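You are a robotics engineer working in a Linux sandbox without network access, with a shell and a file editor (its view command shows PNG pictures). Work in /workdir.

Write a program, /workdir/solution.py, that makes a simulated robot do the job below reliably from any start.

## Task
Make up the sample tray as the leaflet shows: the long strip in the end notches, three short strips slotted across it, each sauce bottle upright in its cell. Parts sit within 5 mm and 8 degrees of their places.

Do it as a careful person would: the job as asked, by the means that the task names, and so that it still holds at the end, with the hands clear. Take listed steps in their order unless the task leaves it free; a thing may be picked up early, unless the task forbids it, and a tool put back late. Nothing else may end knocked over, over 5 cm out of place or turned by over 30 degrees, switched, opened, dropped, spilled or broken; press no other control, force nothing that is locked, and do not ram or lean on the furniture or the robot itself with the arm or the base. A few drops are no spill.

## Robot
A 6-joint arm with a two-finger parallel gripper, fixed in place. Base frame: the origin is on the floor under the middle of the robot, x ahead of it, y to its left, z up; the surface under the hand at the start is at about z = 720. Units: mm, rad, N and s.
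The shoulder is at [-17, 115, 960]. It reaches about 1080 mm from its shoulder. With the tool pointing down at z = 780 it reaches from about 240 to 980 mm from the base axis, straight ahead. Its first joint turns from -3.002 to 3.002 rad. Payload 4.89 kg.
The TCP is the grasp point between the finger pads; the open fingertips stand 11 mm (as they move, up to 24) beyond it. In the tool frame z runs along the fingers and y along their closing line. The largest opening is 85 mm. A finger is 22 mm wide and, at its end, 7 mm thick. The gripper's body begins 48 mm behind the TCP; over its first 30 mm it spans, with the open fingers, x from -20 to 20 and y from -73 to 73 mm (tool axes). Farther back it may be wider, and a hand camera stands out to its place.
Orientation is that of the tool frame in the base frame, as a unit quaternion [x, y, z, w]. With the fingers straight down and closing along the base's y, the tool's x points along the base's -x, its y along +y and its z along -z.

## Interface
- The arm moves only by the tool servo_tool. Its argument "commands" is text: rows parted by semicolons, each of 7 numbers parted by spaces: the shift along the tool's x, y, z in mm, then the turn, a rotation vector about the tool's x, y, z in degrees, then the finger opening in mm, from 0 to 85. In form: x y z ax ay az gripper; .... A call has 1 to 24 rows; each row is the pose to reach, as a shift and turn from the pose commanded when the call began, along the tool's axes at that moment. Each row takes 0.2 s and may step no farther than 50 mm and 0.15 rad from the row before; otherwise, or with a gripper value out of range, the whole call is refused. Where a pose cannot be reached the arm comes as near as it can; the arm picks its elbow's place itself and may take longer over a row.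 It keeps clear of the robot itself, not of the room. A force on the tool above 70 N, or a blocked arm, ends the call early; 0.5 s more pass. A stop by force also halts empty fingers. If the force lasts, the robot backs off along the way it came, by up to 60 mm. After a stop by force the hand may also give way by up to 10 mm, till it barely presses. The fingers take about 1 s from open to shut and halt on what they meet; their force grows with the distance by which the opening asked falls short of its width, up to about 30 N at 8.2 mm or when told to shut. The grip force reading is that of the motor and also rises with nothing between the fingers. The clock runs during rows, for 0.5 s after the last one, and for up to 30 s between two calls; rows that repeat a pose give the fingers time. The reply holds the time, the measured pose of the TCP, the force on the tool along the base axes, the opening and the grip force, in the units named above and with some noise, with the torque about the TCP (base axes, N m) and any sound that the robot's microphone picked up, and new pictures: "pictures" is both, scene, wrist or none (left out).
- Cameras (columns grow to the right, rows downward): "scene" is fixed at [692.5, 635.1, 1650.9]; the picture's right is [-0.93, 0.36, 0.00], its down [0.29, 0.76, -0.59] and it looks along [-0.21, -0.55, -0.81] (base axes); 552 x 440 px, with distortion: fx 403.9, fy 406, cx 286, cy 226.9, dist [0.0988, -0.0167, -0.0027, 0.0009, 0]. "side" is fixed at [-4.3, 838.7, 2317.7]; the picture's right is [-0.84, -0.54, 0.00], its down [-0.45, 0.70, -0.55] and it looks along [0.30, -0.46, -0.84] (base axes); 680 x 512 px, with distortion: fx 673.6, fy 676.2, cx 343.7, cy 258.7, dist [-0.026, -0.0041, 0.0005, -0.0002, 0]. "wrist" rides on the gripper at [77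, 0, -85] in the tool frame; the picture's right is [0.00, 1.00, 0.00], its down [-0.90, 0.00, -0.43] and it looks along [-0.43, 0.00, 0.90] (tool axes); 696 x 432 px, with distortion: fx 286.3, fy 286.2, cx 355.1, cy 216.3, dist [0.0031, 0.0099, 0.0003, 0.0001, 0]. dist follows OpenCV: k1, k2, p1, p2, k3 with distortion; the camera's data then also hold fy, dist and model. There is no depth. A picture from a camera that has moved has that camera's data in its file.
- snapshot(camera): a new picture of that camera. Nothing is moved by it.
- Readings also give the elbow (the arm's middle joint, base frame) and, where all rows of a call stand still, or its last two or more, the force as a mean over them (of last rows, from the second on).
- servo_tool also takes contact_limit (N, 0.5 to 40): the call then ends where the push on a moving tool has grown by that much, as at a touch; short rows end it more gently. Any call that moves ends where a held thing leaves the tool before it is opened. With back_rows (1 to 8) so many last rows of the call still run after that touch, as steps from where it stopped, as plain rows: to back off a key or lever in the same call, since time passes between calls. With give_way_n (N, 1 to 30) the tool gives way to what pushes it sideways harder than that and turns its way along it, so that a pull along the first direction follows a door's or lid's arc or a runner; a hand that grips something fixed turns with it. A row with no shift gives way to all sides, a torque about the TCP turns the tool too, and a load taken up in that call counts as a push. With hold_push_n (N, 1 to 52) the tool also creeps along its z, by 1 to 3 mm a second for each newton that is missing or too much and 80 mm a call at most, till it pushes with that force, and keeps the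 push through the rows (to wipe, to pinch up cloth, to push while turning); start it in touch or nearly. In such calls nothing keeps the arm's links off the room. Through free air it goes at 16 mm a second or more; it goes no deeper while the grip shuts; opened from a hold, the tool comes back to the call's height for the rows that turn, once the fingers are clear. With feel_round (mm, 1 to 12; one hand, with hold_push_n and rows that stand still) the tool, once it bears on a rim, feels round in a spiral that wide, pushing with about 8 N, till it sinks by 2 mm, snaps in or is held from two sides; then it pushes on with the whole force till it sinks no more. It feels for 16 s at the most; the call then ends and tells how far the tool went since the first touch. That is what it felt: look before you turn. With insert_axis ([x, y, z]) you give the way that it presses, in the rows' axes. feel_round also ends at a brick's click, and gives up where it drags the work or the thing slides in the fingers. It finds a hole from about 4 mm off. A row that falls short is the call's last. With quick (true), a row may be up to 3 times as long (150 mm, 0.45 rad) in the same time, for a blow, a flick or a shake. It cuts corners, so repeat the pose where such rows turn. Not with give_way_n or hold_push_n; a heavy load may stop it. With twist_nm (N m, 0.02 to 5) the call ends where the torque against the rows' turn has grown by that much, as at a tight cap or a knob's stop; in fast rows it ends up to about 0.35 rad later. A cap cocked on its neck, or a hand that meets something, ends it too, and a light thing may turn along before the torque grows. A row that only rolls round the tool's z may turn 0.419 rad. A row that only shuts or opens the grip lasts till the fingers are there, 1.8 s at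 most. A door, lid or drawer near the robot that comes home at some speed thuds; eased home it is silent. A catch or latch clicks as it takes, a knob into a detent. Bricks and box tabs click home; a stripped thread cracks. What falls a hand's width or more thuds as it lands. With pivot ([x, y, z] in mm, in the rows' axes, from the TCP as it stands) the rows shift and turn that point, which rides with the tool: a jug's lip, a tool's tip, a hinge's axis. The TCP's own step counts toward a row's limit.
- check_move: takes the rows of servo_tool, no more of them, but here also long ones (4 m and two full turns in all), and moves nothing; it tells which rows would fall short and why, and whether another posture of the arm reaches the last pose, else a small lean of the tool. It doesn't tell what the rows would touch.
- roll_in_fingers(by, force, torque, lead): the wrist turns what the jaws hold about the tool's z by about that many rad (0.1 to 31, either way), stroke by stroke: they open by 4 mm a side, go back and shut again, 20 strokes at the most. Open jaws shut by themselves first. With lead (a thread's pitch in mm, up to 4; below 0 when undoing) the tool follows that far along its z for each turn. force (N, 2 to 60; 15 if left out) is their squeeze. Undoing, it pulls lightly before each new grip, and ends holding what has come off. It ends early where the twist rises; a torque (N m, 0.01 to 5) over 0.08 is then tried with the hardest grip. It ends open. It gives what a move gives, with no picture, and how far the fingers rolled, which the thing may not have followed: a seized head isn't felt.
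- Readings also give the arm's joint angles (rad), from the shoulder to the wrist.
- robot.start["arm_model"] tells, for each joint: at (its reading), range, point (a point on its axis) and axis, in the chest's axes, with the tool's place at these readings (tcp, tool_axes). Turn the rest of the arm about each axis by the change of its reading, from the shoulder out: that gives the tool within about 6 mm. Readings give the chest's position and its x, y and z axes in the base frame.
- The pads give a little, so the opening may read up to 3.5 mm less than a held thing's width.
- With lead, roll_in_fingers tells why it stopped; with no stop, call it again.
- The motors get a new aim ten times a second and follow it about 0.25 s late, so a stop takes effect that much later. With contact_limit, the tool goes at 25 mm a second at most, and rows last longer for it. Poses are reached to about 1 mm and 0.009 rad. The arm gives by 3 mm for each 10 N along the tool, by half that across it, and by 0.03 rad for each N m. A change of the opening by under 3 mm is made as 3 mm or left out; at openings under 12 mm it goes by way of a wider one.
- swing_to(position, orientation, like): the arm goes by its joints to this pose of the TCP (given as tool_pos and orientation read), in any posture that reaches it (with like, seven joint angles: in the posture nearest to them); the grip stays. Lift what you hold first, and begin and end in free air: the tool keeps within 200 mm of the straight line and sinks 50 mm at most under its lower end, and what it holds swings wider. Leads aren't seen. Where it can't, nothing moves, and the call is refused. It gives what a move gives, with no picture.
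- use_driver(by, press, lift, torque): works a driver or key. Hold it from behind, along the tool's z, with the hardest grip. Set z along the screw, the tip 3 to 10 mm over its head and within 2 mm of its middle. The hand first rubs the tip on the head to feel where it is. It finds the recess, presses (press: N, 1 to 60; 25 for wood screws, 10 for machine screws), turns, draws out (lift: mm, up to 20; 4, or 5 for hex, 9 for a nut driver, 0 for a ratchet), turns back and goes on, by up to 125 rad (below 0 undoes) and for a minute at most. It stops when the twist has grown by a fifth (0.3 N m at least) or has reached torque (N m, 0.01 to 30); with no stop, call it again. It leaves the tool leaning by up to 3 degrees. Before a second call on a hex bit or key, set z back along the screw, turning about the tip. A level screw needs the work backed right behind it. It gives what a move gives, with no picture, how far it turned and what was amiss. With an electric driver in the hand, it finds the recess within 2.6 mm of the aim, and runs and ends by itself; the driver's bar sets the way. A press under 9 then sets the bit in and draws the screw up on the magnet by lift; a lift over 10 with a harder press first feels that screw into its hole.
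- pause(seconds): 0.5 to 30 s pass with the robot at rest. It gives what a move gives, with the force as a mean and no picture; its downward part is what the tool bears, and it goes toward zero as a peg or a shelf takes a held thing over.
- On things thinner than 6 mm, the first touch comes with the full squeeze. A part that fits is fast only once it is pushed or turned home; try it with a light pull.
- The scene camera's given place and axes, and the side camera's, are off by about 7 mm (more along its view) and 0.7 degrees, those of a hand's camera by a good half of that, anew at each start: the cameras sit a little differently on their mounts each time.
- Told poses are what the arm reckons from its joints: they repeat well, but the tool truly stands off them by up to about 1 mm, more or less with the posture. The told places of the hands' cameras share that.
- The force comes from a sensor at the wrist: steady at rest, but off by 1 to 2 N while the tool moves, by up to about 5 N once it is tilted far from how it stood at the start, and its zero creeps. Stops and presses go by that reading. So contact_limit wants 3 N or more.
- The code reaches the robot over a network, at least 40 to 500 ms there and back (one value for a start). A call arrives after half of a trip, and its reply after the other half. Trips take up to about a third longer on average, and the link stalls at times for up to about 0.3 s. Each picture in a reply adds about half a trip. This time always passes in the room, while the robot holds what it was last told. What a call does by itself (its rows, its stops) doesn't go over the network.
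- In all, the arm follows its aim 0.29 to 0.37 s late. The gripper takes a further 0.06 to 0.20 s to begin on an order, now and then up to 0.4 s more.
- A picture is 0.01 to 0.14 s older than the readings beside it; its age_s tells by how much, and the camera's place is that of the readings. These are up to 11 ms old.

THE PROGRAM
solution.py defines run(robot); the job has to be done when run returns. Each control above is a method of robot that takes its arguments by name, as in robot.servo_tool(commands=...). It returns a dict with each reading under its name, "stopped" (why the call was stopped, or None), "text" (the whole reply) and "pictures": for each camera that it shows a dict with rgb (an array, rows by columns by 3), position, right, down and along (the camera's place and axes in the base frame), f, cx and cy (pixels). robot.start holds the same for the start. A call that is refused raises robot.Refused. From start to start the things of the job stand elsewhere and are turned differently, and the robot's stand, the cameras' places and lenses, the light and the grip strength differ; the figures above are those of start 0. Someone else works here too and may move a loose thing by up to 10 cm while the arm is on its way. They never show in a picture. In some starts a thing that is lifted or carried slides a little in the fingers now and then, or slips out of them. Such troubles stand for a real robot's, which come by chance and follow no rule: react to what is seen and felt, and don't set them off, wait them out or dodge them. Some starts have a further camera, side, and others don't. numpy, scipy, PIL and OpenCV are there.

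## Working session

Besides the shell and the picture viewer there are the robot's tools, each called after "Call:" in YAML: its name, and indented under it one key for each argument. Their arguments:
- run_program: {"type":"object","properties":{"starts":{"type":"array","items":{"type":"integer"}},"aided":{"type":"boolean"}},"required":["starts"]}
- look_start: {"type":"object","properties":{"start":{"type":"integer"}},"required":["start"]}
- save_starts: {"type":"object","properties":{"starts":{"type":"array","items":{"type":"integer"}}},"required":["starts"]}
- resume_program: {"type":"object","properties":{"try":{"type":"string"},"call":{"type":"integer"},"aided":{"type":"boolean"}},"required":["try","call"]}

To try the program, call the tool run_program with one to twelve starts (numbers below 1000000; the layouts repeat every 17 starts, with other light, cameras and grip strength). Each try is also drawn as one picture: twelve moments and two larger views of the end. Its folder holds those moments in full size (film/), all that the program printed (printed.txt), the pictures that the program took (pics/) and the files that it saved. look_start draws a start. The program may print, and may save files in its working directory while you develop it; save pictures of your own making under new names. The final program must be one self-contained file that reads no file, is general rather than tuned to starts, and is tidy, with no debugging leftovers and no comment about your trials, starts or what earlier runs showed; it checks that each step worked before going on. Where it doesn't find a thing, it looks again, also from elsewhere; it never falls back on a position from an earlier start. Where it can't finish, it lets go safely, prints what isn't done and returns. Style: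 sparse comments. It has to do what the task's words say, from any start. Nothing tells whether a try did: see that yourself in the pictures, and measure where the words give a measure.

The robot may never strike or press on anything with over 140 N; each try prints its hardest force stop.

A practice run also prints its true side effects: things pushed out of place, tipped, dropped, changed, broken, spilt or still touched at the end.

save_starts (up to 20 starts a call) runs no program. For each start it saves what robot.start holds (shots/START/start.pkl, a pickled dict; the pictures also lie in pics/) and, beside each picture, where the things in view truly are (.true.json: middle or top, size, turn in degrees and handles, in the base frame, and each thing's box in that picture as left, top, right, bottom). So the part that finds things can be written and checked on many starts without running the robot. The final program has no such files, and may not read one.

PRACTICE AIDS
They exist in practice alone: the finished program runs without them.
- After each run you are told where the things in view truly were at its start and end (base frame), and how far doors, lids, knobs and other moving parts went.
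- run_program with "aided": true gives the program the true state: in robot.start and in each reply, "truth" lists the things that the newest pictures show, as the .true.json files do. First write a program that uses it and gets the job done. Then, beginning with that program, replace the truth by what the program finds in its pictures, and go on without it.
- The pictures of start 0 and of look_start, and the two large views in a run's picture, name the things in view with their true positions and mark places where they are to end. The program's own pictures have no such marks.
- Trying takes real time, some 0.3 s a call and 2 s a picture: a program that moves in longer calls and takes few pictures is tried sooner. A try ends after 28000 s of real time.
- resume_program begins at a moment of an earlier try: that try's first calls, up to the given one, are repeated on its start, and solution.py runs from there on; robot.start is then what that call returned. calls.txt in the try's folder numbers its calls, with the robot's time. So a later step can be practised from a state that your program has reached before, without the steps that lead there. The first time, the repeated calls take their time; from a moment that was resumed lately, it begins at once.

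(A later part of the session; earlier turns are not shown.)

```bash
cd /workdir; ls; wc -l src/*; cat build.sh; cat tail.py; cat drop1.py; cat lg.sh
```

```text
build.sh
cal0.py
core.py
dev.py
drop1.py
ed.py
lg.sh
lib0.py
lib1.py
m1.py
m2.py
m3.py
p7.py
pics
runs
shots
solution.py
src
start0
summ.py
t1.py
t10.py
t11.py
t12.py
t13.py
t14.py
t15.py
t16.py
t17.py
t2.py
t3.py
t4.py
t5.py
t6.py
t7.py
t8.py
t9.py
tail.py
vis0.py
x2.npy
   86 src/a_geom.py
   97 src/b_view.py
  361 src/c_shapes.py
  105 src/d_arm.py
  286 src/e_job.py
  291 src/f_work.py
 1226 total
#!/bin/sh
cd /workdir; cat src/*.py > solution.py; for f in "$@"; do cat $f >> solution.py; done; python -c "import ast;ast.parse(open('solution.py').read())"


# ================= dev tail
import pickle, time, traceback, functools, inspect as _ins, builtins
np.set_printoptions(suppress=True, precision=1, linewidth=200)
LOG, REC, STACK, CTX = [], [], [], {}
def say(*a): LOG.append('%3d ' % len(REC) + ' ' * len(STACK) + ' '.join(str(x) for x in a))
def _loc(p):
    b = CTX['job'].board
    return np.asarray(p) if b is None else apply(inverse(b), p)
def _true(th):
    tr = CTX['job'].arm.reply.get('truth') or CTX.get('truth')
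    if not tr: return ''
    key = 'tray' if th.shape is TRAY else th.name.split()[0] + (' sauce' if th.is_bottle else ' div')
    m = apply(th.pose, [0, 0, 21]) if th.shape is TRAY else th.middle
    c = [t for t in tr if key in t['name']]
    if not c: return ''
    t = min(c, key=lambda t: np.linalg.norm(np.array(t['centre']) - m))
    return 'err %s tilt %s' % (m - t['centre'], t['tilt'])
def _d(th): return '%s %s top %s s=%.2f %s' % (th.name, _loc(th.middle), (th.top * 100).round().astype(int), th.support, _true(th))
def _wrap(cls, name, after=None):
    f = getattr(cls, name)
    @functools.wraps(f)
    def g(self, *a, **k):
        if not after: say(name, *[_d(x) if isinstance(x, Thing) and x not in PLACES else x.name if isinstance(x, Thing) else '' for x in a])
        STACK.append(name)
        try: r = f(self, *a, **k)
        finally: STACK.pop()
        if after: after(self, r, *a)
        return r
    setattr(cls, name, g)
for n in 'get_bearings survey take insert set_down press_home confirm stand_up review lay_out take_flat rescue'.split():
    if hasattr(Job, n): _wrap(Job, n)
_wrap(Job, 'inspect', lambda s, r, t: say('inspected', _d(t)))
_wrap(Job, 'find_parts', lambda s, r, *a: ([say('part', _d(t)) for t in s.loose], say('others', [_loc(t.pose[:3, 3]).round().tolist() for t in s.others])))
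_wrap(Job, 'fit_tray', lambda s, r, v, T, *a: say('tray', len(v), _loc(r[0][:3, 3]), 'yaw %.2f d %.1f s=%.2f' % (heading((inverse(s.board) @ r[0])[:3, 0]), apart(r[0], T), r[1]), _true(Thing(TRAY, r[0]))))
_wrap(Job, 'measure', lambda s, r, p, *a: say('measured', _d(r), 'off', s.tray[:3, :3].T @ (r.middle - p.moved(s.tray).middle)))
class Proxy:
    def __init__(s, r): s.r = r; s.start = r.start; s.Refused = r.Refused; s.keep(r.start, {})
    def keep(s, o, k):
        q = dict(o)
        if q.get('truth'): CTX['truth'] = q['truth']
        q['pictures'] = {n: dict(p, rgb=cv2.imencode('.png', p['rgb'])[1]) for n, p in (o.get('pictures') or {}).items()}
        REC.append(('/'.join(STACK), k, q))
        if o.get('stopped') or 'out of reach' in o.get('text', ''): say('stop', (o['stopped'] or o['text'][:200])[:70], 'tcp', _loc(o['tool_pos']), 'F', o['force'], 'gap', o['finger_gap'])
        return o
    def __getattr__(s, n): return lambda **k: s.keep(getattr(s.r, n)(**k), k)
_init = Job.__init__
def _new(self, robot): CTX['job'] = self; _init(self, robot)
Job.__init__ = _new
_run = run
def print(*a):
    say('PRINT', *a); CTX['n'] = CTX.get('n', 0) + 1
    if CTX['n'] < 6 or 'again' not in a[0]: builtins.print(a[0][:90])
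def run(robot):
    t0 = time.process_time()
    try: _run(Proxy(robot))
    except Exception: say(traceback.format_exc()); builtins.print(traceback.format_exc()[-600:])
    finally:
        j = CTX['job']; say('cpu %.0f t %.0f' % (time.process_time() - t0, j.arm.reply['t']))
        open('log.txt', 'w').write('\n'.join(LOG) + '\n')
        pickle.dump(dict(rec=REC, seat=j.arm.camera.seat, wood=j.arm.camera.wood, board=j.board, tray=j.tray), open('rec.pkl', 'wb'))
_wrap(Job, 'examine', lambda s, r, t, *a: say('examined', _d(t)))
_wrap(Job, 'best_strip', lambda s, r, *a: say('best_strip', _d(r)))

def _run(robot):
    job = Job(robot); arm = job.arm
    job.get_bearings()
    rng = np.random.default_rng(int(arm.camera.wood[0] * 1e5))
    first = rng.random() < 0.6
    if first: job.advance(STAGES[0])
    for k, place in enumerate(PLACES[:4]):
        if place in job.filled: continue
        thing = min([t for t in job.loose if t.shape is place.shape], key=lambda t: apart(t.pose, job.tray))
        job.inspect(thing); job.take(thing, job.best_grip(thing, top_grips(thing), -3))
        goal = shifted(job.seat_pose(place), 70 * UP)
        lvl = job.headroom + arm.depth(goal)
        arm.shift((lvl - arm.aim[2, 3]) * UP); over = shifted(goal, (lvl - goal[2, 3]) * UP)
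        way = inverse(arm.aim) @ over; way = np.r_[way[:3, 3], Rotation.from_matrix(way[:3, :3]).as_rotvec(degrees=True)]
        n = int(max(np.linalg.norm(way[:3]) / 28, np.linalg.norm(way[3:]) / 7)) + 1
        at = [0, 1.0, 0.35, 0.68][k] * (n - 2) if first else rng.uniform(0, n - 2)
        arm.read(robot.servo_tool(commands='; '.join(' '.join('%.3f' % v for v in (*way * (i + 1) / n, 0 if i < at - 1 else 20)) for i in range(n))))
        arm.aim = arm.tool; arm.held = None; arm.opening = 20
        STACK.append('ov%d' % k); job.overview(); STACK.pop()
        tr = [t for t in CTX['truth'] if 'div' in t['name']]
        STACK.append('aim'); job.look(apply(job.board, (0, 150, 0)), 450); STACK.pop()
        tr = [t for t in CTX['truth'] if 'div' in t['name']]
        known = CTX.setdefault('known', [])
        new = [t for t in tr if all(np.linalg.norm(np.array(t['centre']) - c) > 8 for c in known + [u.middle for u in job.loose + job.in_tray()])]
        say('dropped', [(_loc(t['centre']).round().tolist(), t['yaw'], t['tilt']) for t in new])
        for t in new[:1]:
            known.append(np.array(t['centre'])); STACK.append('near%d' % k)
            for tilt, roll in ((-25, -22), (-25, 22), (12, 22), (12, -22)): job.look(np.array(t['centre']), 240, 0, tilt, roll)
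            STACK.pop()
        CTX.setdefault('state', {})[k] = dict(loose=[(t.name, t.pose) for t in job.loose], filled=[PLACES.index(p) for p in job.filled], rails=[(t.shape.polygon, t.pose) for t in job.rails], new=new)
        pickle.dump(CTX['state'], open('state.pkl', 'wb'))
#!/bin/sh
sed -e 's/top \[ *0 *0 *100\]//; s/tilt 0 *$//; s/stopped in row/row/; s/: the force on the tool changed by as much as was as[a-z]*/ touch/; s/  */ /g' /workdir/runs/$1/log.txt | grep -v 'tray 5' | cut -c1-160
```

```bash
cd /workdir; cat src/a_geom.py src/b_view.py
```

```text
"""Make up the sample tray: the long strip, three short strips, then eight sauce bottles."""
from functools import cached_property
from itertools import product

import cv2
import numpy as np
from scipy.fft import fft2, ifft2, next_fast_len
from scipy.ndimage import gaussian_filter1d
from scipy.spatial.transform import Rotation

X, Y, UP = np.eye(3)
DOWN = np.diag([-1.0, 1.0, -1.0])

BOARD_SIZE, BOARD_THICK = (300, 840), 12
TRAY_SIZE, TRAY_HIGH, TRAY_FLOOR = (97, 191), 42, 4
STRIP_HIGH, STRIP_THICK, PITCH = 58, 3, 47
BODY_R, CAP_R, BOTTLE_HIGH = 20.3, 12.8, 124
# The leaflet's rows, back row first, each from left to right.
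ROWS = (("red", "yellow", "green", "white"), ("white", "green", "yellow", "red"))


# ---------------------------------------------------------------- geometry

def turn(axis, degrees):
    return Rotation.from_rotvec(np.asarray(axis, float) * np.radians(degrees)).as_matrix()


def pose(p=(0, 0, 0), R=np.eye(3)):
    T = np.eye(4)
    T[:3, :3], T[:3, 3] = R, p
    return T


def twist(x):
    """A pose from three shifts (mm) and a rotation vector (degrees)."""
    return pose(x[:3], cv2.Rodrigues(np.radians(x[3:6]))[0])


def inverse(T):
    return pose(-T[:3, :3].T @ T[:3, 3], T[:3, :3].T)


def apply(T, points):
    return np.asarray(points, float) @ T[:3, :3].T + T[:3, 3]


def shifted(T, by):
    return pose(T[:3, 3] + by, T[:3, :3])


def unit(v):
    return v / np.maximum(np.linalg.norm(v, axis=-1, keepdims=True), 1e-9)


def apart(A, B):
    return np.linalg.norm(A[:3, 3] - B[:3, 3])


def angle(a, b):
    return np.degrees(np.arccos(np.clip(unit(a) @ unit(b), -1, 1)))


def swing(a, b):
    """The least rotation that takes the direction a to b."""
    return turn(unit(np.cross(a, b)), angle(a, b))


def heading(v):
    return np.degrees(np.arctan2(v[1], v[0]))


def ramp(v, zero, one):
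    return np.clip((v - zero) / (one - zero), 0, 1)


def rectangle(wide, long):
    return np.array([[-1, -1], [1, -1], [1, 1], [-1, 1]]) * [wide / 2, long / 2]


def corners(xs, ys, zs):
    return np.array([[x, y, z] for x in xs for y in ys for z in zs], float)


def tip_length(gap):
    """How far the fingertips stand beyond the TCP."""
    return 24 - 13 * (min(max(gap, 0), 85) / 85) ** 2.2


# ---------------------------------------------------------------- pictures

def steepness(image):
    return cv2.GaussianBlur(np.hypot(cv2.Sobel(image, -1, 1, 0), cv2.Sobel(image, -1, 0, 1)) / 8, (0, 0), 1.2)


class Camera:
    """What is learnt about the wrist camera: its true seat, and how it shows the board's wood."""

    def __init__(self):
        self.seat = np.eye(4)
        self.wood = np.array([5.1, 0.14, 0.3])


class View:
    def __init__(self, picture, camera, tool=None, gap=0, held=None):
        self.rgb = picture["rgb"].astype(np.float32)
        axes = np.array([picture["right"], picture["down"], picture["along"]], float).T
        self.told = pose(picture["position"], Rotation.from_matrix(axes).as_matrix())
        self.focal = np.array([picture["f"], picture.get("fy", picture["f"])])
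        self.centre = np.array([picture["cx"], picture["cy"]])
        self.dist = picture.get("dist", np.zeros(5))
        self.camera, self.tool, self.gap, self.held = camera, tool, gap, held
        self.likeness = {}

    @property
    def pose(self):
        return self.told @ self.camera.seat

    def project(self, points, where=None):
        q = apply(inverse(self.pose if where is None else where), points)
        x, y = np.moveaxis(q[..., :2] / np.maximum(q[..., 2:], 1e-3), -1, 0)
        k1, k2, p1, p2, k3 = self.dist
        r = np.minimum(x * x + y * y, 2.5)
        g = 1 + r * (k1 + r * (k2 + r * k3))
        bent = [x * g + 2 * p1 * x * y + p2 * (r + 2 * x * x), y * g + p1 * (r + 2 * y * y) + 2 * p2 * x * y]
        return np.clip(np.stack(bent, -1) * self.focal + self.centre, -3000, 3000)

    @staticmethod
    def sample(image, pixels):
        pixels = np.asarray(pixels, np.float32)
        rows = pixels.reshape(-1, pixels.shape[-2], 2)
        return cv2.remap(image, rows, None, cv2.INTER_LINEAR).reshape(pixels.shape[:-1] + image.shape[2:])

    @cached_property
    def clear(self):
        """1 where the picture is not covered by the hand."""
        mask = np.ones(self.rgb.shape[:2], np.uint8)
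        if self.tool is not None:
            g, tip = self.gap / 2, tip_length(self.gap)
            pad = corners((-11, 11), (g, g + 8), (tip - 38, tip))
            finger = corners((-14, 14), (g + 1, g + 16), (tip - 50, tip - 22))
            knuckle = np.vstack([corners((-14, 14), (g + 2, g + 26), (tip - 52, tip - 42)),
                                 corners((-17, 17), (10, 66), (-62,))])
            palm = corners((-20, 20), (0, 40), (-62, -56))
            for part in (pad, finger, knuckle, palm):
                for side in (1, -1):
                    pixels = self.project(apply(self.tool, part * [1, side, 1])).astype(np.int32)
                    cv2.fillConvexPoly(mask, cv2.convexHull(pixels), 0)
        mask[[0, -1]] = mask[:, [0, -1]] = 0
        return cv2.erode(mask, np.ones((7, 7), np.uint8)).astype(np.float32)

    @cached_property
    def tones(self):
        """Logarithms of brightness, red over green, and green over blue."""
        r, g, b = cv2.split(np.log(cv2.GaussianBlur(self.rgb, (0, 0), 0.7) + 8))
        return np.dstack([(r + g + b) / 3, r - g, g - b])

    @cached_property
    def grain(self):
        """The structure tensor (xx, xy, yy) of the tones, scaled to nearly 1 on edges and 0 on plain faces."""
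        crisp = self.tones - 0.8 * cv2.GaussianBlur(self.tones, (0, 0), 4)
        dx, dy = (cv2.Sobel(crisp, -1, *order) / 8 for order in ((1, 0), (0, 1)))
        tensor = np.dstack([(dx * dx).sum(2), (dx * dy).sum(2), (dy * dy).sum(2)])
        return cv2.GaussianBlur(tensor / (tensor[..., :1] + tensor[..., 2:] + 0.016 ** 2), (0, 0), 1.5)

    def like(self, stuff):
        """How much each pixel looks like that stuff, from 0 to 1."""
        if stuff not in self.likeness:
            light, red, yellow = cv2.split((self.tones - self.camera.wood).astype(np.float32))
            warm = red + yellow
            brown = ramp(warm, -0.22, -0.1) * ramp(abs(red), 0.4, 0.25) * ramp(yellow, 0.55, 0.4)
            grey = ramp(warm, -0.06, -0.24) * ramp(red, -0.4, -0.28)
            self.likeness[stuff] = {
                "wood": lambda: brown * ramp(light, -0.7, -0.3),
                "card": lambda: brown * ramp(light, -0.15, -0.4),
                "brown": lambda: brown,
                "cut": lambda: ramp(steepness(light), 0.015, 0.06) * cv2.dilate(self.like("card"), None),
                "tray": lambda: np.maximum(grey, ramp(light, -0.6, -0.9)),
                "white": lambda: grey * ramp(light, -0.7, -0.45),
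                "red": lambda: ramp(red, 0.3, 0.55),
                "green": lambda: ramp(red, -0.27, -0.47),
                "yellow": lambda: ramp(yellow, 0.35, 0.6) * ramp(abs(red), 0.4, 0.25),
            }[stuff]()
        return self.likeness[stuff]
```

```bash
cd /workdir; cat src/c_shapes.py src/d_arm.py
```

```text
# ---------------------------------------------------------------- shapes

class Prism:
    """A polygon in x and y, drawn out along z."""

    def __init__(self, polygon, low, high, stuff, tones, step):
        self.polygon, self.low, self.high = np.array(polygon, float), low, high
        self.stuff, self.tones = stuff, np.array(tones)
        points, tangents = [], []
        for a, b in zip(self.polygon, np.roll(self.polygon, -1, 0)):
            n = int(np.linalg.norm(b - a) / step + 0.3)
            points += [a + (b - a) * (k + 0.5) / n for k in range(n)]
            tangents += [unit(b - a)] * n
        self.points, self.tangents = (np.pad(v, ((0, 0), (0, 1))) for v in (points, tangents))

    def outline(self, eye):
        """Points on the silhouette seen from eye, and its outward normals there."""
        out = np.cross(self.tangents, UP)
        side_seen = ((eye - self.points) * out).sum(1) > 0
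        points, normals = [], []
        for z, sign in ((self.low, -1), (self.high, 1)):
            on = side_seen != ((eye[2] - z) * sign > 0)
            p = self.points[on] + z * UP
            n = unit(np.cross(p - eye, self.tangents[on]))
            points.append(p)
            normals.append(n * np.sign((n * (out[on] + sign * UP)).sum(1))[:, None])
        return np.vstack(points), np.vstack(normals)

    def distance(self, points):
        x, y = abs(self.polygon).max(0)
        q = abs(points - (self.low + self.high) / 2 * UP) - [x, y, (self.high - self.low) / 2]
        return np.linalg.norm(np.maximum(q, 0), axis=-1) + np.minimum(q.max(-1), 0)


class Tray(Prism):
    def distance(self, points):
        hollow = np.minimum((self.polygon.max(0) - 2 - abs(points[..., :2])).min(-1), points[..., 2] - TRAY_FLOOR)
        return np.maximum(super().distance(points), hollow)


class Bottle:
    """The origin is the middle of its foot, and z runs to the nozzle."""
    PARTS = (((17.3, 0), (BODY_R, 4), (BODY_R, 74), (11, 85)), ((CAP_R, 86), (CAP_R, 100)), ((6, 100), (1.9, BOTTLE_HIGH)))
    RADII, HEIGHTS = np.vstack(PARTS).T
    SIDE = np.c_[np.r_[HEIGHTS, HEIGHTS[::-1]] - BOTTLE_HIGH / 2, np.r_[RADII, -RADII[::-1]]]
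    tones = np.array([0.7, 1, 1])

    def __init__(self, colour):
        self.stuff = colour

    def outline(self, eye):
        points, normals = [], []
        bearing, away = np.arctan2(eye[1], eye[0]), max(np.hypot(*eye[:2]), 1e-6)

        def radial(phi):
            return np.stack([np.cos(phi), np.sin(phi), 0 * phi], -1)

        for part in map(np.array, self.PARTS):
            faces = np.vstack([[0, -1], unit(np.diff(part, axis=0))[:, ::-1] * [1, -1], [0, 1]])
            for a, b, (nr, nz) in zip(part, part[1:], faces[1:]):
                n = int(np.linalg.norm(b - a) / 4)
                r, z = (a + (b - a) * (np.arange(n)[:, None] + 0.5) / n).T
                c = (nr * r + nz * (z - eye[2])) / (nr * away)
                r, z, c = r[abs(c) < 1], z[abs(c) < 1], c[abs(c) < 1]
                for sign in (1, -1):
                    out = radial(bearing + sign * np.arccos(c))
                    points.append(out * r[:, None] + z[:, None] * UP)
                    normals.append(out * nr + nz * UP)
            for (r, z), below, above in zip(part, faces, faces[1:]):
                out = radial(np.linspace(0, 2 * np.pi, int(r * 1.5) + 6, endpoint=False))
                p = out * r + z * UP
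                n1, n2 = (out * nr + nz * UP for nr, nz in (below, above))
                on = ((eye - p) * n1).sum(1) * ((eye - p) * n2).sum(1) < 0
                n = unit(np.cross(p - eye, np.cross(UP, out)))
                points.append(p[on])
                normals.append((n * np.sign((n * (n1 + n2)).sum(1))[:, None])[on])
        points, normals = np.vstack(points), np.vstack(normals)
        rays = (points + 2 * normals)[:, None] + np.arange(-120, 121, 4)[:, None] * unit(points - eye)[:, None]
        free = (self.distance(rays) > 0).all(1)
        return points[free], normals[free]

    def distance(self, points):
        z = points[..., 2]
        side = np.hypot(points[..., 0], points[..., 1]) - np.interp(z, self.HEIGHTS, self.RADII)
        end = np.maximum(-z, z - BOTTLE_HIGH)
        return np.where(end > 0, np.hypot(end, np.maximum(side, 0)), side)


def strip_shape(half_outline):
    """The origin is the strip's middle; x runs along it and y to its top edge."""
    half = np.array(half_outline, float) - [0, STRIP_HIGH / 2]
    shape = Prism(np.vstack([half, half[::-1] * [-1, 1]]), -STRIP_THICK / 2, STRIP_THICK / 2, "card", (1, 0.7, 0.7), 4)
    shape.length = 2 * half[:, 0].max()
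    x, y, _ = shape.points.T
    sides = np.array([x < 9 - shape.length / 2, x > shape.length / 2 - 9, y < -28.9, y > 28.9])
    sides = np.vstack([sides, ~sides.any(0)])
    shape.sides = sides / sides.sum(1)[:, None]
    face = corners(np.linspace(-1, 1, int(shape.length / 10)) * (shape.length / 2 - 12), np.linspace(-20, 20, 4), [0])
    shape.face = face[np.linalg.norm(face[:, None] - shape.points, axis=2).min(1) > 6]
    return shape


BOARD = Prism(rectangle(*BOARD_SIZE), -BOARD_THICK, 0, "wood", (1, 1, 1), 15)
TRAY = Tray(rectangle(*TRAY_SIZE), 0, TRAY_HIGH, "tray", (0, 2.5, 2.5), 5)
LONG = strip_shape([(91.5, 0), (91.5, 20), (99.5, 20), (99.5, 58), (49, 58), (49, 29), (45, 29), (45, 58), (2, 58), (2, 29)])
SHORT = strip_shape([(2, 29), (2, 0), (44.5, 0), (44.5, 58)])
BOTTLES = {colour: Bottle(colour) for colour in ROWS[0]}
ON_EDGE, ON_SIDE = turn(X, 90), turn(Y, 90)


class Thing:
    def __init__(self, shape, T, support=1.0):
        self.shape, self.pose, self.support = shape, T, support

    @property
    def is_bottle(self):
        return isinstance(self.shape, Bottle)

    @property
    def name(self):
        return f"{self.shape.stuff} bottle" if self.is_bottle else "long strip" if self.shape is LONG else "short strip"

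    @property
    def top(self):
        return self.pose[:3, 2 if self.is_bottle else 1]

    @property
    def upright(self):
        return self.top[2] > 0.97

    @property
    def middle(self):
        return apply(self.pose, self.is_bottle * BOTTLE_HIGH / 2 * UP)

    def moved(self, T):
        return Thing(self.shape, T @ self.pose, self.support)

    def distance(self, points):
        return self.shape.distance(apply(inverse(self.pose), points))

    def spheres(self):
        if self.is_bottle:
            heights = np.array([20, 34, 48, 62, 92, 108, 122])
            return np.c_[apply(self.pose, np.outer(heights, UP)), np.interp(heights, Bottle.HEIGHTS, Bottle.RADII)]
        half = self.shape.length / 2 - 1
        points = corners(np.linspace(-half, half, int(half / 7)), np.linspace(-28, 28, 5), [0])
        return np.c_[apply(self.pose, points), np.ones(len(points))]

    def overlaps(self, other):
        if self.is_bottle or other.is_bottle:
            bottle, rest = (self, other) if self.is_bottle else (other, self)
            spheres = bottle.spheres()
            return (rest.distance(spheres[:, :3]) - spheres[:, 3]).min() < -9
        return np.mean(other.distance(self.spheres()[:, :3]) < 6) > 0.3


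# ---------------------------------------------------------------- finding things

def in_sight(points, eye, things):
    rays = points[:, None] + np.arange(3, 170, 3)[:, None] * unit(eye - points)[:, None]
    free = np.ones(len(points), bool)
    for thing in things:
        free &= (thing.distance(rays) > 0.6).all(1)
    return free


def edges(view, shape, T, reach, among=()):
    """Looks for the shape's outline within reach (mm) of where the pose T puts it."""
    eye = view.pose[:3, 3]
    points, normals = shape.outline(apply(inverse(T), eye))
    points, normals = apply(T, points), normals @ T[:3, :3].T
    seen = view.sample(view.clear, view.project(np.vstack([points, eye])))[:-1] > 0.9
    if view.held and view.held.shape is not shape:
        among = [*among, view.held]
    seen[seen] = in_sight((points + 1.5 * normals)[seen], eye, among) & in_sight((points - normals)[seen], eye, among)
    points, normals = points[seen], normals[seen]
    if not len(points):
        return points, normals, *np.zeros((3, 0))
    at = view.project(points)
    pixel = 1 / np.linalg.norm(view.project(points + normals) - at, axis=1)
    span = np.maximum(reach / pixel, 2)
    steps = np.arange(-np.ceil(span.max()) - 4, np.ceil(span.max()) + 4.1, 0.5)
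    across = unit(view.project(points + normals) - at)
    line = at[:, None] + steps[:, None] * across[:, None]
    along = across[:, None, ::-1] * [1, -1]
    rgb = np.mean([view.sample(view.rgb, line + k * along) for k in (-1.5, -0.5, 0.5, 1.5)], 0)
    change = gaussian_filter1d(rgb, 2, axis=1, order=1) @ [[1 / 3, 1, 0], [1 / 3, -1, 1], [1 / 3, 0, -1]]
    slope = 2 * np.linalg.norm(change * shape.tones, axis=2)
    like = view.sample(view.like(shape.stuff), line)
    score = np.sqrt(slope / (rgb.mean(2) + 20)) * (0.15 + np.roll(like, 4, 1)) * (1 - 0.7 * np.roll(like, -5, 1))
    score *= (slope >= np.roll(slope, 1, 1)) & (slope >= np.roll(slope, -1, 1)) & (abs(steps) <= span[:, None])
    score *= view.sample(view.clear, line) * (1 - 0.4 * (steps / span[:, None]) ** 2)
    i, k = np.arange(len(points)), np.clip(score.argmax(1), 1, len(steps) - 2)
    a, b, c = slope[i, k - 1], slope[i, k], slope[i, k + 1]
    offset = steps[k] + 0.25 * np.clip((a - c) / np.minimum(a - 2 * b + c, -1e-9), -1, 1)
    return points, normals, offset * pixel, pixel, ramp(score[i, k], 0.05, 0.15)


def fit(views, shape, T, freedom, reaches=(8, 4, 2, 1.5), among=(), about=None, calibrate=False):
    """Moves the pose T till the outline lies on the pictures' edges.

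    freedom says how far it may shift (mm) and turn (degrees) in the frame about (else on the base's axes).
    Returns the pose and the share of the visible outline that the pictures bear out.
    """
    about = pose(T[:3, 3]) if about is None else about
    axes = about[:3, :3]
    camera = views[0].camera
    prior = 1 / np.r_[np.maximum(freedom, 1e-4), (4, 4, 4, 0.4, 0.4, 0.4) if calibrate else [1e-4] * 6, 0.5] ** 2
    x = np.zeros(13)
    support = 0
    for reach in reaches:
        rows, found = [], [edges(view, shape, T, reach, among) for view in views]
        for view, (p, n, _, pixel, _) in zip(views, found):
            V = view.pose
            rows.append(np.c_[n @ axes, np.radians(np.cross(p - about[:3, 3], n)) @ axes,
                              -n @ V[:3, :3], -np.radians(np.cross(p - V[:3, 3], n)) @ V[:3, :3], pixel])
        J = np.vstack(rows)
        offset, pixel, strength = (np.concatenate([f[k] for f in found]) for k in (2, 3, 4))
        if strength.sum() < 8:
            return T, 0
        noise, step = 0.5 * pixel + 0.2, np.r_[np.zeros(12), x[12]]
        x[12] = 0
        for slack in (1, 1, 0.5, 0.5, 0.25, 0.25, 0.15, 0.15):
            miss = offset - J @ step
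            weight = strength / noise ** 2 / (1 + (miss / np.maximum(slack * reach, 1.5 * noise)) ** 2) ** 2
            step = np.linalg.solve(J.T * weight @ J + np.diag(prior), J.T * weight @ offset - prior * x)
        x += step
        T = about @ twist(step) @ inverse(about) @ T
        about = about @ pose(step[:3])
        if calibrate:
            camera.seat = camera.seat @ twist(step[6:])
        support = np.sum(strength * (abs(offset - J @ step) < 2 * noise)) / max(len(offset), 20)
    return T, support


def search(views, stuff, frame, area, slices, yaws=(0,), count=1, cell=2.5, rim=6, spacing=(22, 22)):
    """Where in the frame's area the pictures agree on a body of that stuff with these level slices."""
    xs, ys = (np.arange(low, high, cell) for low, high in area)
    grid = np.stack(np.meshgrid(xs, ys, [0]), -1)[:, :, 0]
    maps = []
    for z, _ in slices:
        total, seen = 0, 0
        for view in views:
            pixels = view.project(apply(frame, grid + z * UP))
            clear = view.sample(view.clear, pixels)
            total, seen = total + clear * view.sample(view.like(stuff), pixels), seen + clear
        maps.append((total / np.maximum(seen, 1)) ** 2)
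    scores = np.zeros((len(yaws), len(ys), len(xs)), np.float32)
    for score, yaw in zip(scores, yaws):
        for image, (_, polygon) in zip(maps, slices):
            half = int((np.linalg.norm(polygon, axis=1).max() + rim) / cell) + 2
            inside = np.zeros((2 * half + 1,) * 2, np.uint8)
            cv2.fillPoly(inside, [np.round((polygon @ turn(UP, yaw)[:2, :2].T / cell + half) * 16).astype(np.int32)], 1, shift=4)
            out = cv2.distanceTransform(1 - inside, cv2.DIST_L2, 3) * cell
            ring = (out > cell) & (out <= rim + cell)
            kernel = inside / inside.sum() - ring / ring.sum()
            score += cv2.filter2D(image, -1, kernel.astype(np.float32), borderType=cv2.BORDER_CONSTANT) / len(slices)
    best = scores.max(0)
    results = []
    for _ in range(count):
        j, i = np.unravel_index(best.argmax(), best.shape)
        if best[j, i] < 0.15:
            break
        yaw = yaws[scores[:, j, i].argmax()]
        results.append((frame @ pose((xs[i], ys[j], 0), turn(UP, yaw)), best[j, i]))
        best[(abs((grid - grid[j, i]) @ turn(UP, yaw))[..., :2] < spacing).all(2)] = 0
    return results


def search_planes(views, shape, planes, area, cell=2.5):
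    """Poses in these planes at which the strip's outline meets edges in the pictures, the best first."""
    pad = int(shape.length / 2 / cell) + 4
    xs, ys = (low + cell * (np.arange(next_fast_len(int((high - low) / cell) + 2 * pad)) - pad) for low, high in area)
    grid = np.stack(np.meshgrid(xs, ys, [0]), -1)[:, :, 0]
    inside = ((grid[..., :2] >= np.min(area, 1)) & (grid[..., :2] <= np.max(area, 1))).all(2)
    yaws = np.arange(0, 360, 5 if shape is LONG else 10)
    kernels = np.zeros((2, len(yaws), len(ys), len(xs)), np.complex64)
    for k, yaw in enumerate(yaws):
        R = turn(UP, yaw)
        directions = (shape.tangents @ R.T @ [1, 1j, 0]) ** 2
        for kernel, points, values in ((kernels[0, k], shape.points, -directions.conj()), (kernels[1, k], shape.face, 0.5)):
            i, j, _ = np.round(-points @ R.T / cell).astype(int).T
            np.add.at(kernel, (j, i), values / len(points))
    kernels = fft2(kernels)
    results = []
    for plane in planes:
        lines, plain, seen = 0, 0, 0
        for view in views:
            pixels = view.project(apply(plane, grid))
            sight = apply(inverse(plane), view.pose[:3, 3]) - grid
            weight = view.sample(view.clear, pixels) * facing(sight, UP)
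            (uy, vy), (ux, vx) = (np.moveaxis(np.gradient(pixels, axis=a), -1, 0) for a in (0, 1))
            xx, xy, yy = np.moveaxis(view.sample(view.grain, pixels), -1, 0)
            u, v = ux + 1j * uy, vx + 1j * vy
            trace = xx * abs(u) ** 2 + 2 * xy * (u * v.conj()).real + yy * abs(v) ** 2
            lines += weight * (xx + yy) * (xx * u * u + 2 * xy * u * v + yy * v * v) / (trace + 1e-9)
            plain += weight * (view.sample(view.like("brown"), pixels) - 1 - xx - yy)
            seen += weight
        maps = fft2((np.array([lines, plain]) / np.maximum(seen, 0.5)).astype(np.complex64))
        scores = ifft2(maps[0] * kernels[0] + maps[1] * kernels[1]).real
        best = np.where(inside, scores.max(0), -1)
        for _ in range(6):
            j, i = np.unravel_index(best.argmax(), best.shape)
            if best[j, i] > 0:
                results.append((plane @ pose(grid[j, i], turn(UP, yaws[scores[:, j, i].argmax()])), best[j, i]))
            best[np.linalg.norm(grid - grid[j, i], axis=2) < 40] = -1
    return [T for T, _ in sorted(results, key=lambda r: -r[1])]


def facing(sight, normal):
    """How much a look along sight tells about a flat face."""
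    return np.minimum(abs((sight * normal).sum(-1)) * 450 / (sight ** 2).sum(-1), 1) ** 3


def match(views, shape, poses):
    """How well the pictures show the strip at each pose: an edge along every side, and a plain brown face."""
    n = len(shape.points)
    points = np.vstack([shape.points, shape.points + shape.tangents, shape.face]) @ poses[:, :3, :3].transpose(0, 2, 1) + poses[:, None, :3, 3]
    total, seen = 0, 0
    for view in views:
        pixels = view.project(points)
        dx, dy = np.moveaxis(unit(pixels[:, n:2 * n] - pixels[:, :n]), -1, 0)
        pixels = pixels[:, n:]
        xx, xy, yy = np.moveaxis(view.sample(view.grain, pixels), -1, 0)
        lines = (xx - yy)[:, :n] * (dy * dy - dx * dx) - 4 * xy[:, :n] * dx * dy
        plain = (view.sample(view.like("brown"), pixels) - 1 - xx - yy)[:, n:]
        weight = view.sample(view.clear, pixels) * facing(view.pose[:3, 3] - poses[:, :3, 3], poses[:, :3, 2])[:, None]
        total, seen = total + weight * np.c_[lines, plain], seen + weight
    values = total / np.maximum(seen, 0.5)
    sides = values[:, :n] @ shape.sides.T
    return 0.65 * sides.mean(1) + 0.35 * sides.min(1) + 0.5 * values[:, n:].mean(1)


def climb(views, shape, T, spread, rounds=12):
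    """Improves a strip's pose by random steps in its own frame. Returns the pose and its match."""
    chance, spread = np.random.default_rng(0), np.array(spread, float)
    for _ in range(rounds):
        steps = chance.normal(size=(60, 6)) * spread
        best = steps[np.argsort(-match(views, shape, np.array([T @ twist(step) for step in steps])))[:8]]
        T, spread = T @ twist(best.mean(0)), 0.5 * spread + 0.4 * best.std(0)
    return T, match(views, shape, T[None])[0]


def tumbled(views, shape, middle, count=5):
    """Poses of a bottle near that point, lying any way, at which its colour fills its outline."""
    chance = np.random.default_rng(0)
    axes = unit(chance.normal(size=(6000, 3)))
    feet = middle + chance.uniform(-35, 35, axes.shape) - BOTTLE_HIGH / 2 * axes
    heights = np.array([8, 25, 42, 59, 74, 93, 108])[:, None]
    spine, score = feet[:, None] + heights * axes[:, None], 0
    for view in views:
        side = unit(np.cross(spine - view.pose[:3, 3], axes[:, None])) * np.interp(heights, Bottle.HEIGHTS, Bottle.RADII)
        for out, weight in ((0, 0.4), (0.7, 0.3), (-0.7, 0.3), (1.5, -0.25), (-1.5, -0.25)):
            score += weight * view.sample(view.like(shape.stuff), view.project(spine + out * side)).mean(1)
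    return [pose(feet[k], swing(UP, axes[k])) for k in np.argsort(-score)[:count]]


def circle(r):
    return r * np.array([[np.cos(a), np.sin(a)] for a in np.arange(0, 6.2, 0.39)])


# ---------------------------------------------------------------- the arm

class Setback(Exception):
    """A step did not work; the job looks again and retries."""


def hand_spheres(gap):
    """The hand and its camera as spheres (x, y, z, radius) in the tool frame."""
    g, tip = gap / 2, tip_length(gap)
    finger = [[x, g + 3.5, tip - z, 3.5] for x in (-8, 0, 8) for z in (3.5, 11, 19, 27, 35)]
    finger += [[x, g + 10, tip - z, 7] for x in (-7, 7) for z in (28, 38, 48)] + [[0, g / 2 + 36, -58, 17]]
    body = [[0, 0, -z, 40] for z in (88, 125, 165, 205)] + [[77, 0, -95, 24], [45, 0, -115, 24]]
    return np.vstack([finger, np.array(finger) * [1, -1, 1, 1], body])


class Arm:
    def __init__(self, robot):
        self.robot, self.camera, self.opening = robot, Camera(), 85
        self.held = None
        self.read(robot.start)
        self.aim = self.tool
        model = robot.start["arm_model"]
        points, axes = np.array(model["point"]), np.array(model["axis"])
        self.shoulder = points[0] + robot.start["chest position"]
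        self.offset = (points[5] - points[0]) @ axes[1]
        self.span = sum(np.linalg.norm(np.cross(points[b] - points[a], axes[1])) for a, b in ((1, 3), (3, 4)))
        self.wrist_length = abs((points[6] - points[5]) @ axes[5])
        self.hand_length = abs((model["tcp"] - points[5]) @ axes[6])

    def read(self, reply):
        self.reply, self.gap = reply, reply["finger_gap"]
        self.tool = pose(reply["tool_pos"], Rotation.from_quat(reply["orientation"]).as_matrix())

    def posture(self, T):
        """The middles of the three wrist joints and the last joint's angle, with the tool at T."""
        wrist = T[:3, 3] - self.hand_length * T[:3, 2]
        out = wrist - self.shoulder
        across = turn(UP, heading(out) - np.degrees(np.arcsin(min(self.offset / np.hypot(*out[:2]), 1)))) @ Y
        back = unit(np.cross(across, T[:3, 2]))
        middle = wrist + self.wrist_length * back
        return np.array([wrist, middle, middle - self.offset * across]), heading(back @ T[:3, :2])

    def reaches(self, T):
        joints, roll = self.posture(T)
        locked = abs(unit(joints[2] - joints[1]) @ T[:3, 2]) > 0.88
        return 260 < np.linalg.norm(joints[2] - self.shoulder) < self.span - 6 and abs(roll) < 165 and not locked

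    def move(self, goal=None, opening=None, step=40, touch=None, look=False):
        """Goes straight to the goal. With touch (N) it ends at a contact and says so."""
        goal = self.aim if goal is None else goal
        self.opening = self.opening if opening is None else opening
        while True:
            way = inverse(self.aim) @ goal
            way = np.r_[way[:3, 3], Rotation.from_matrix(way[:3, :3]).as_rotvec(degrees=True)]
            count = int(max(np.linalg.norm(way[:3]) / step, np.linalg.norm(way[3:]) / min(7, step / 4))) + 1
            shares = np.arange(1, min(count, 24) + 1) / count
            rows = "; ".join(" ".join(f"{v:.3f}" for v in (*way * share, self.opening)) for share in shares)
            options = {"contact_limit": touch} if touch else {}
            if look and count <= 24:
                options["pictures"] = "wrist"
            self.read(self.robot.servo_tool(commands=rows, **options))
            stopped = self.reply["stopped"] or ""
            if "row's line" in stopped:
                done = apply(inverse(self.aim), self.tool[:3, 3]) @ way[:3] / max(way[:3] @ way[:3], 1e-6)
                self.aim = self.aim @ twist(way * np.clip(done, 0, 1))
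                return True
            self.aim = self.aim @ twist(way * shares[-1])
            if stopped or "out of reach" in self.reply["text"]:
                self.aim = self.tool
                raise Setback(stopped or "out of reach")
            if count <= 24:
                return False

    def shift(self, by, **options):
        return self.move(shifted(self.aim, by), **options)

    def holds(self):
        return self.held is not None and self.gap > (3 if self.held.is_bottle else 1.2)

    def depth(self, T):
        """How far the hand and its load reach below the TCP."""
        spheres = np.vstack([hand_spheres(min(self.gap, 60))] + ([self.held.spheres()] if self.held else []))
        return (spheres[:, 3] - spheres[:, :3] @ T[2, :3]).max()

    def travel(self, goal, height, opening=None, look=False):
        """Goes to the goal, crossing with the hand and its load above that height."""
        step = 28 if self.held else 45
        level = height + max(self.depth(self.aim), self.depth(goal))
        if self.aim[2, 3] < level - 2:
            self.shift((level - self.aim[2, 3]) * UP, step=step)
        over = shifted(goal, max(level - goal[2, 3], 0) * UP)
        if abs(self.posture(over)[1] - self.posture(self.aim)[1]) > 160:
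            middle = (over[:3, 3] + self.aim[:3, 3]) / 2
            self.move(pose(middle, turn(UP, heading(middle)) @ DOWN), opening, step)
        if apart(over, goal) > 2:
            self.move(over, opening, step)
        self.move(goal, opening, step, look=look)
        return self.view() if look else None

    def view(self):
        if "wrist" not in (self.reply.get("pictures") or {}):
            self.move(look=True)
        return View(self.reply["pictures"]["wrist"], self.camera, self.tool, self.gap, self.held and self.held.moved(self.tool))
```

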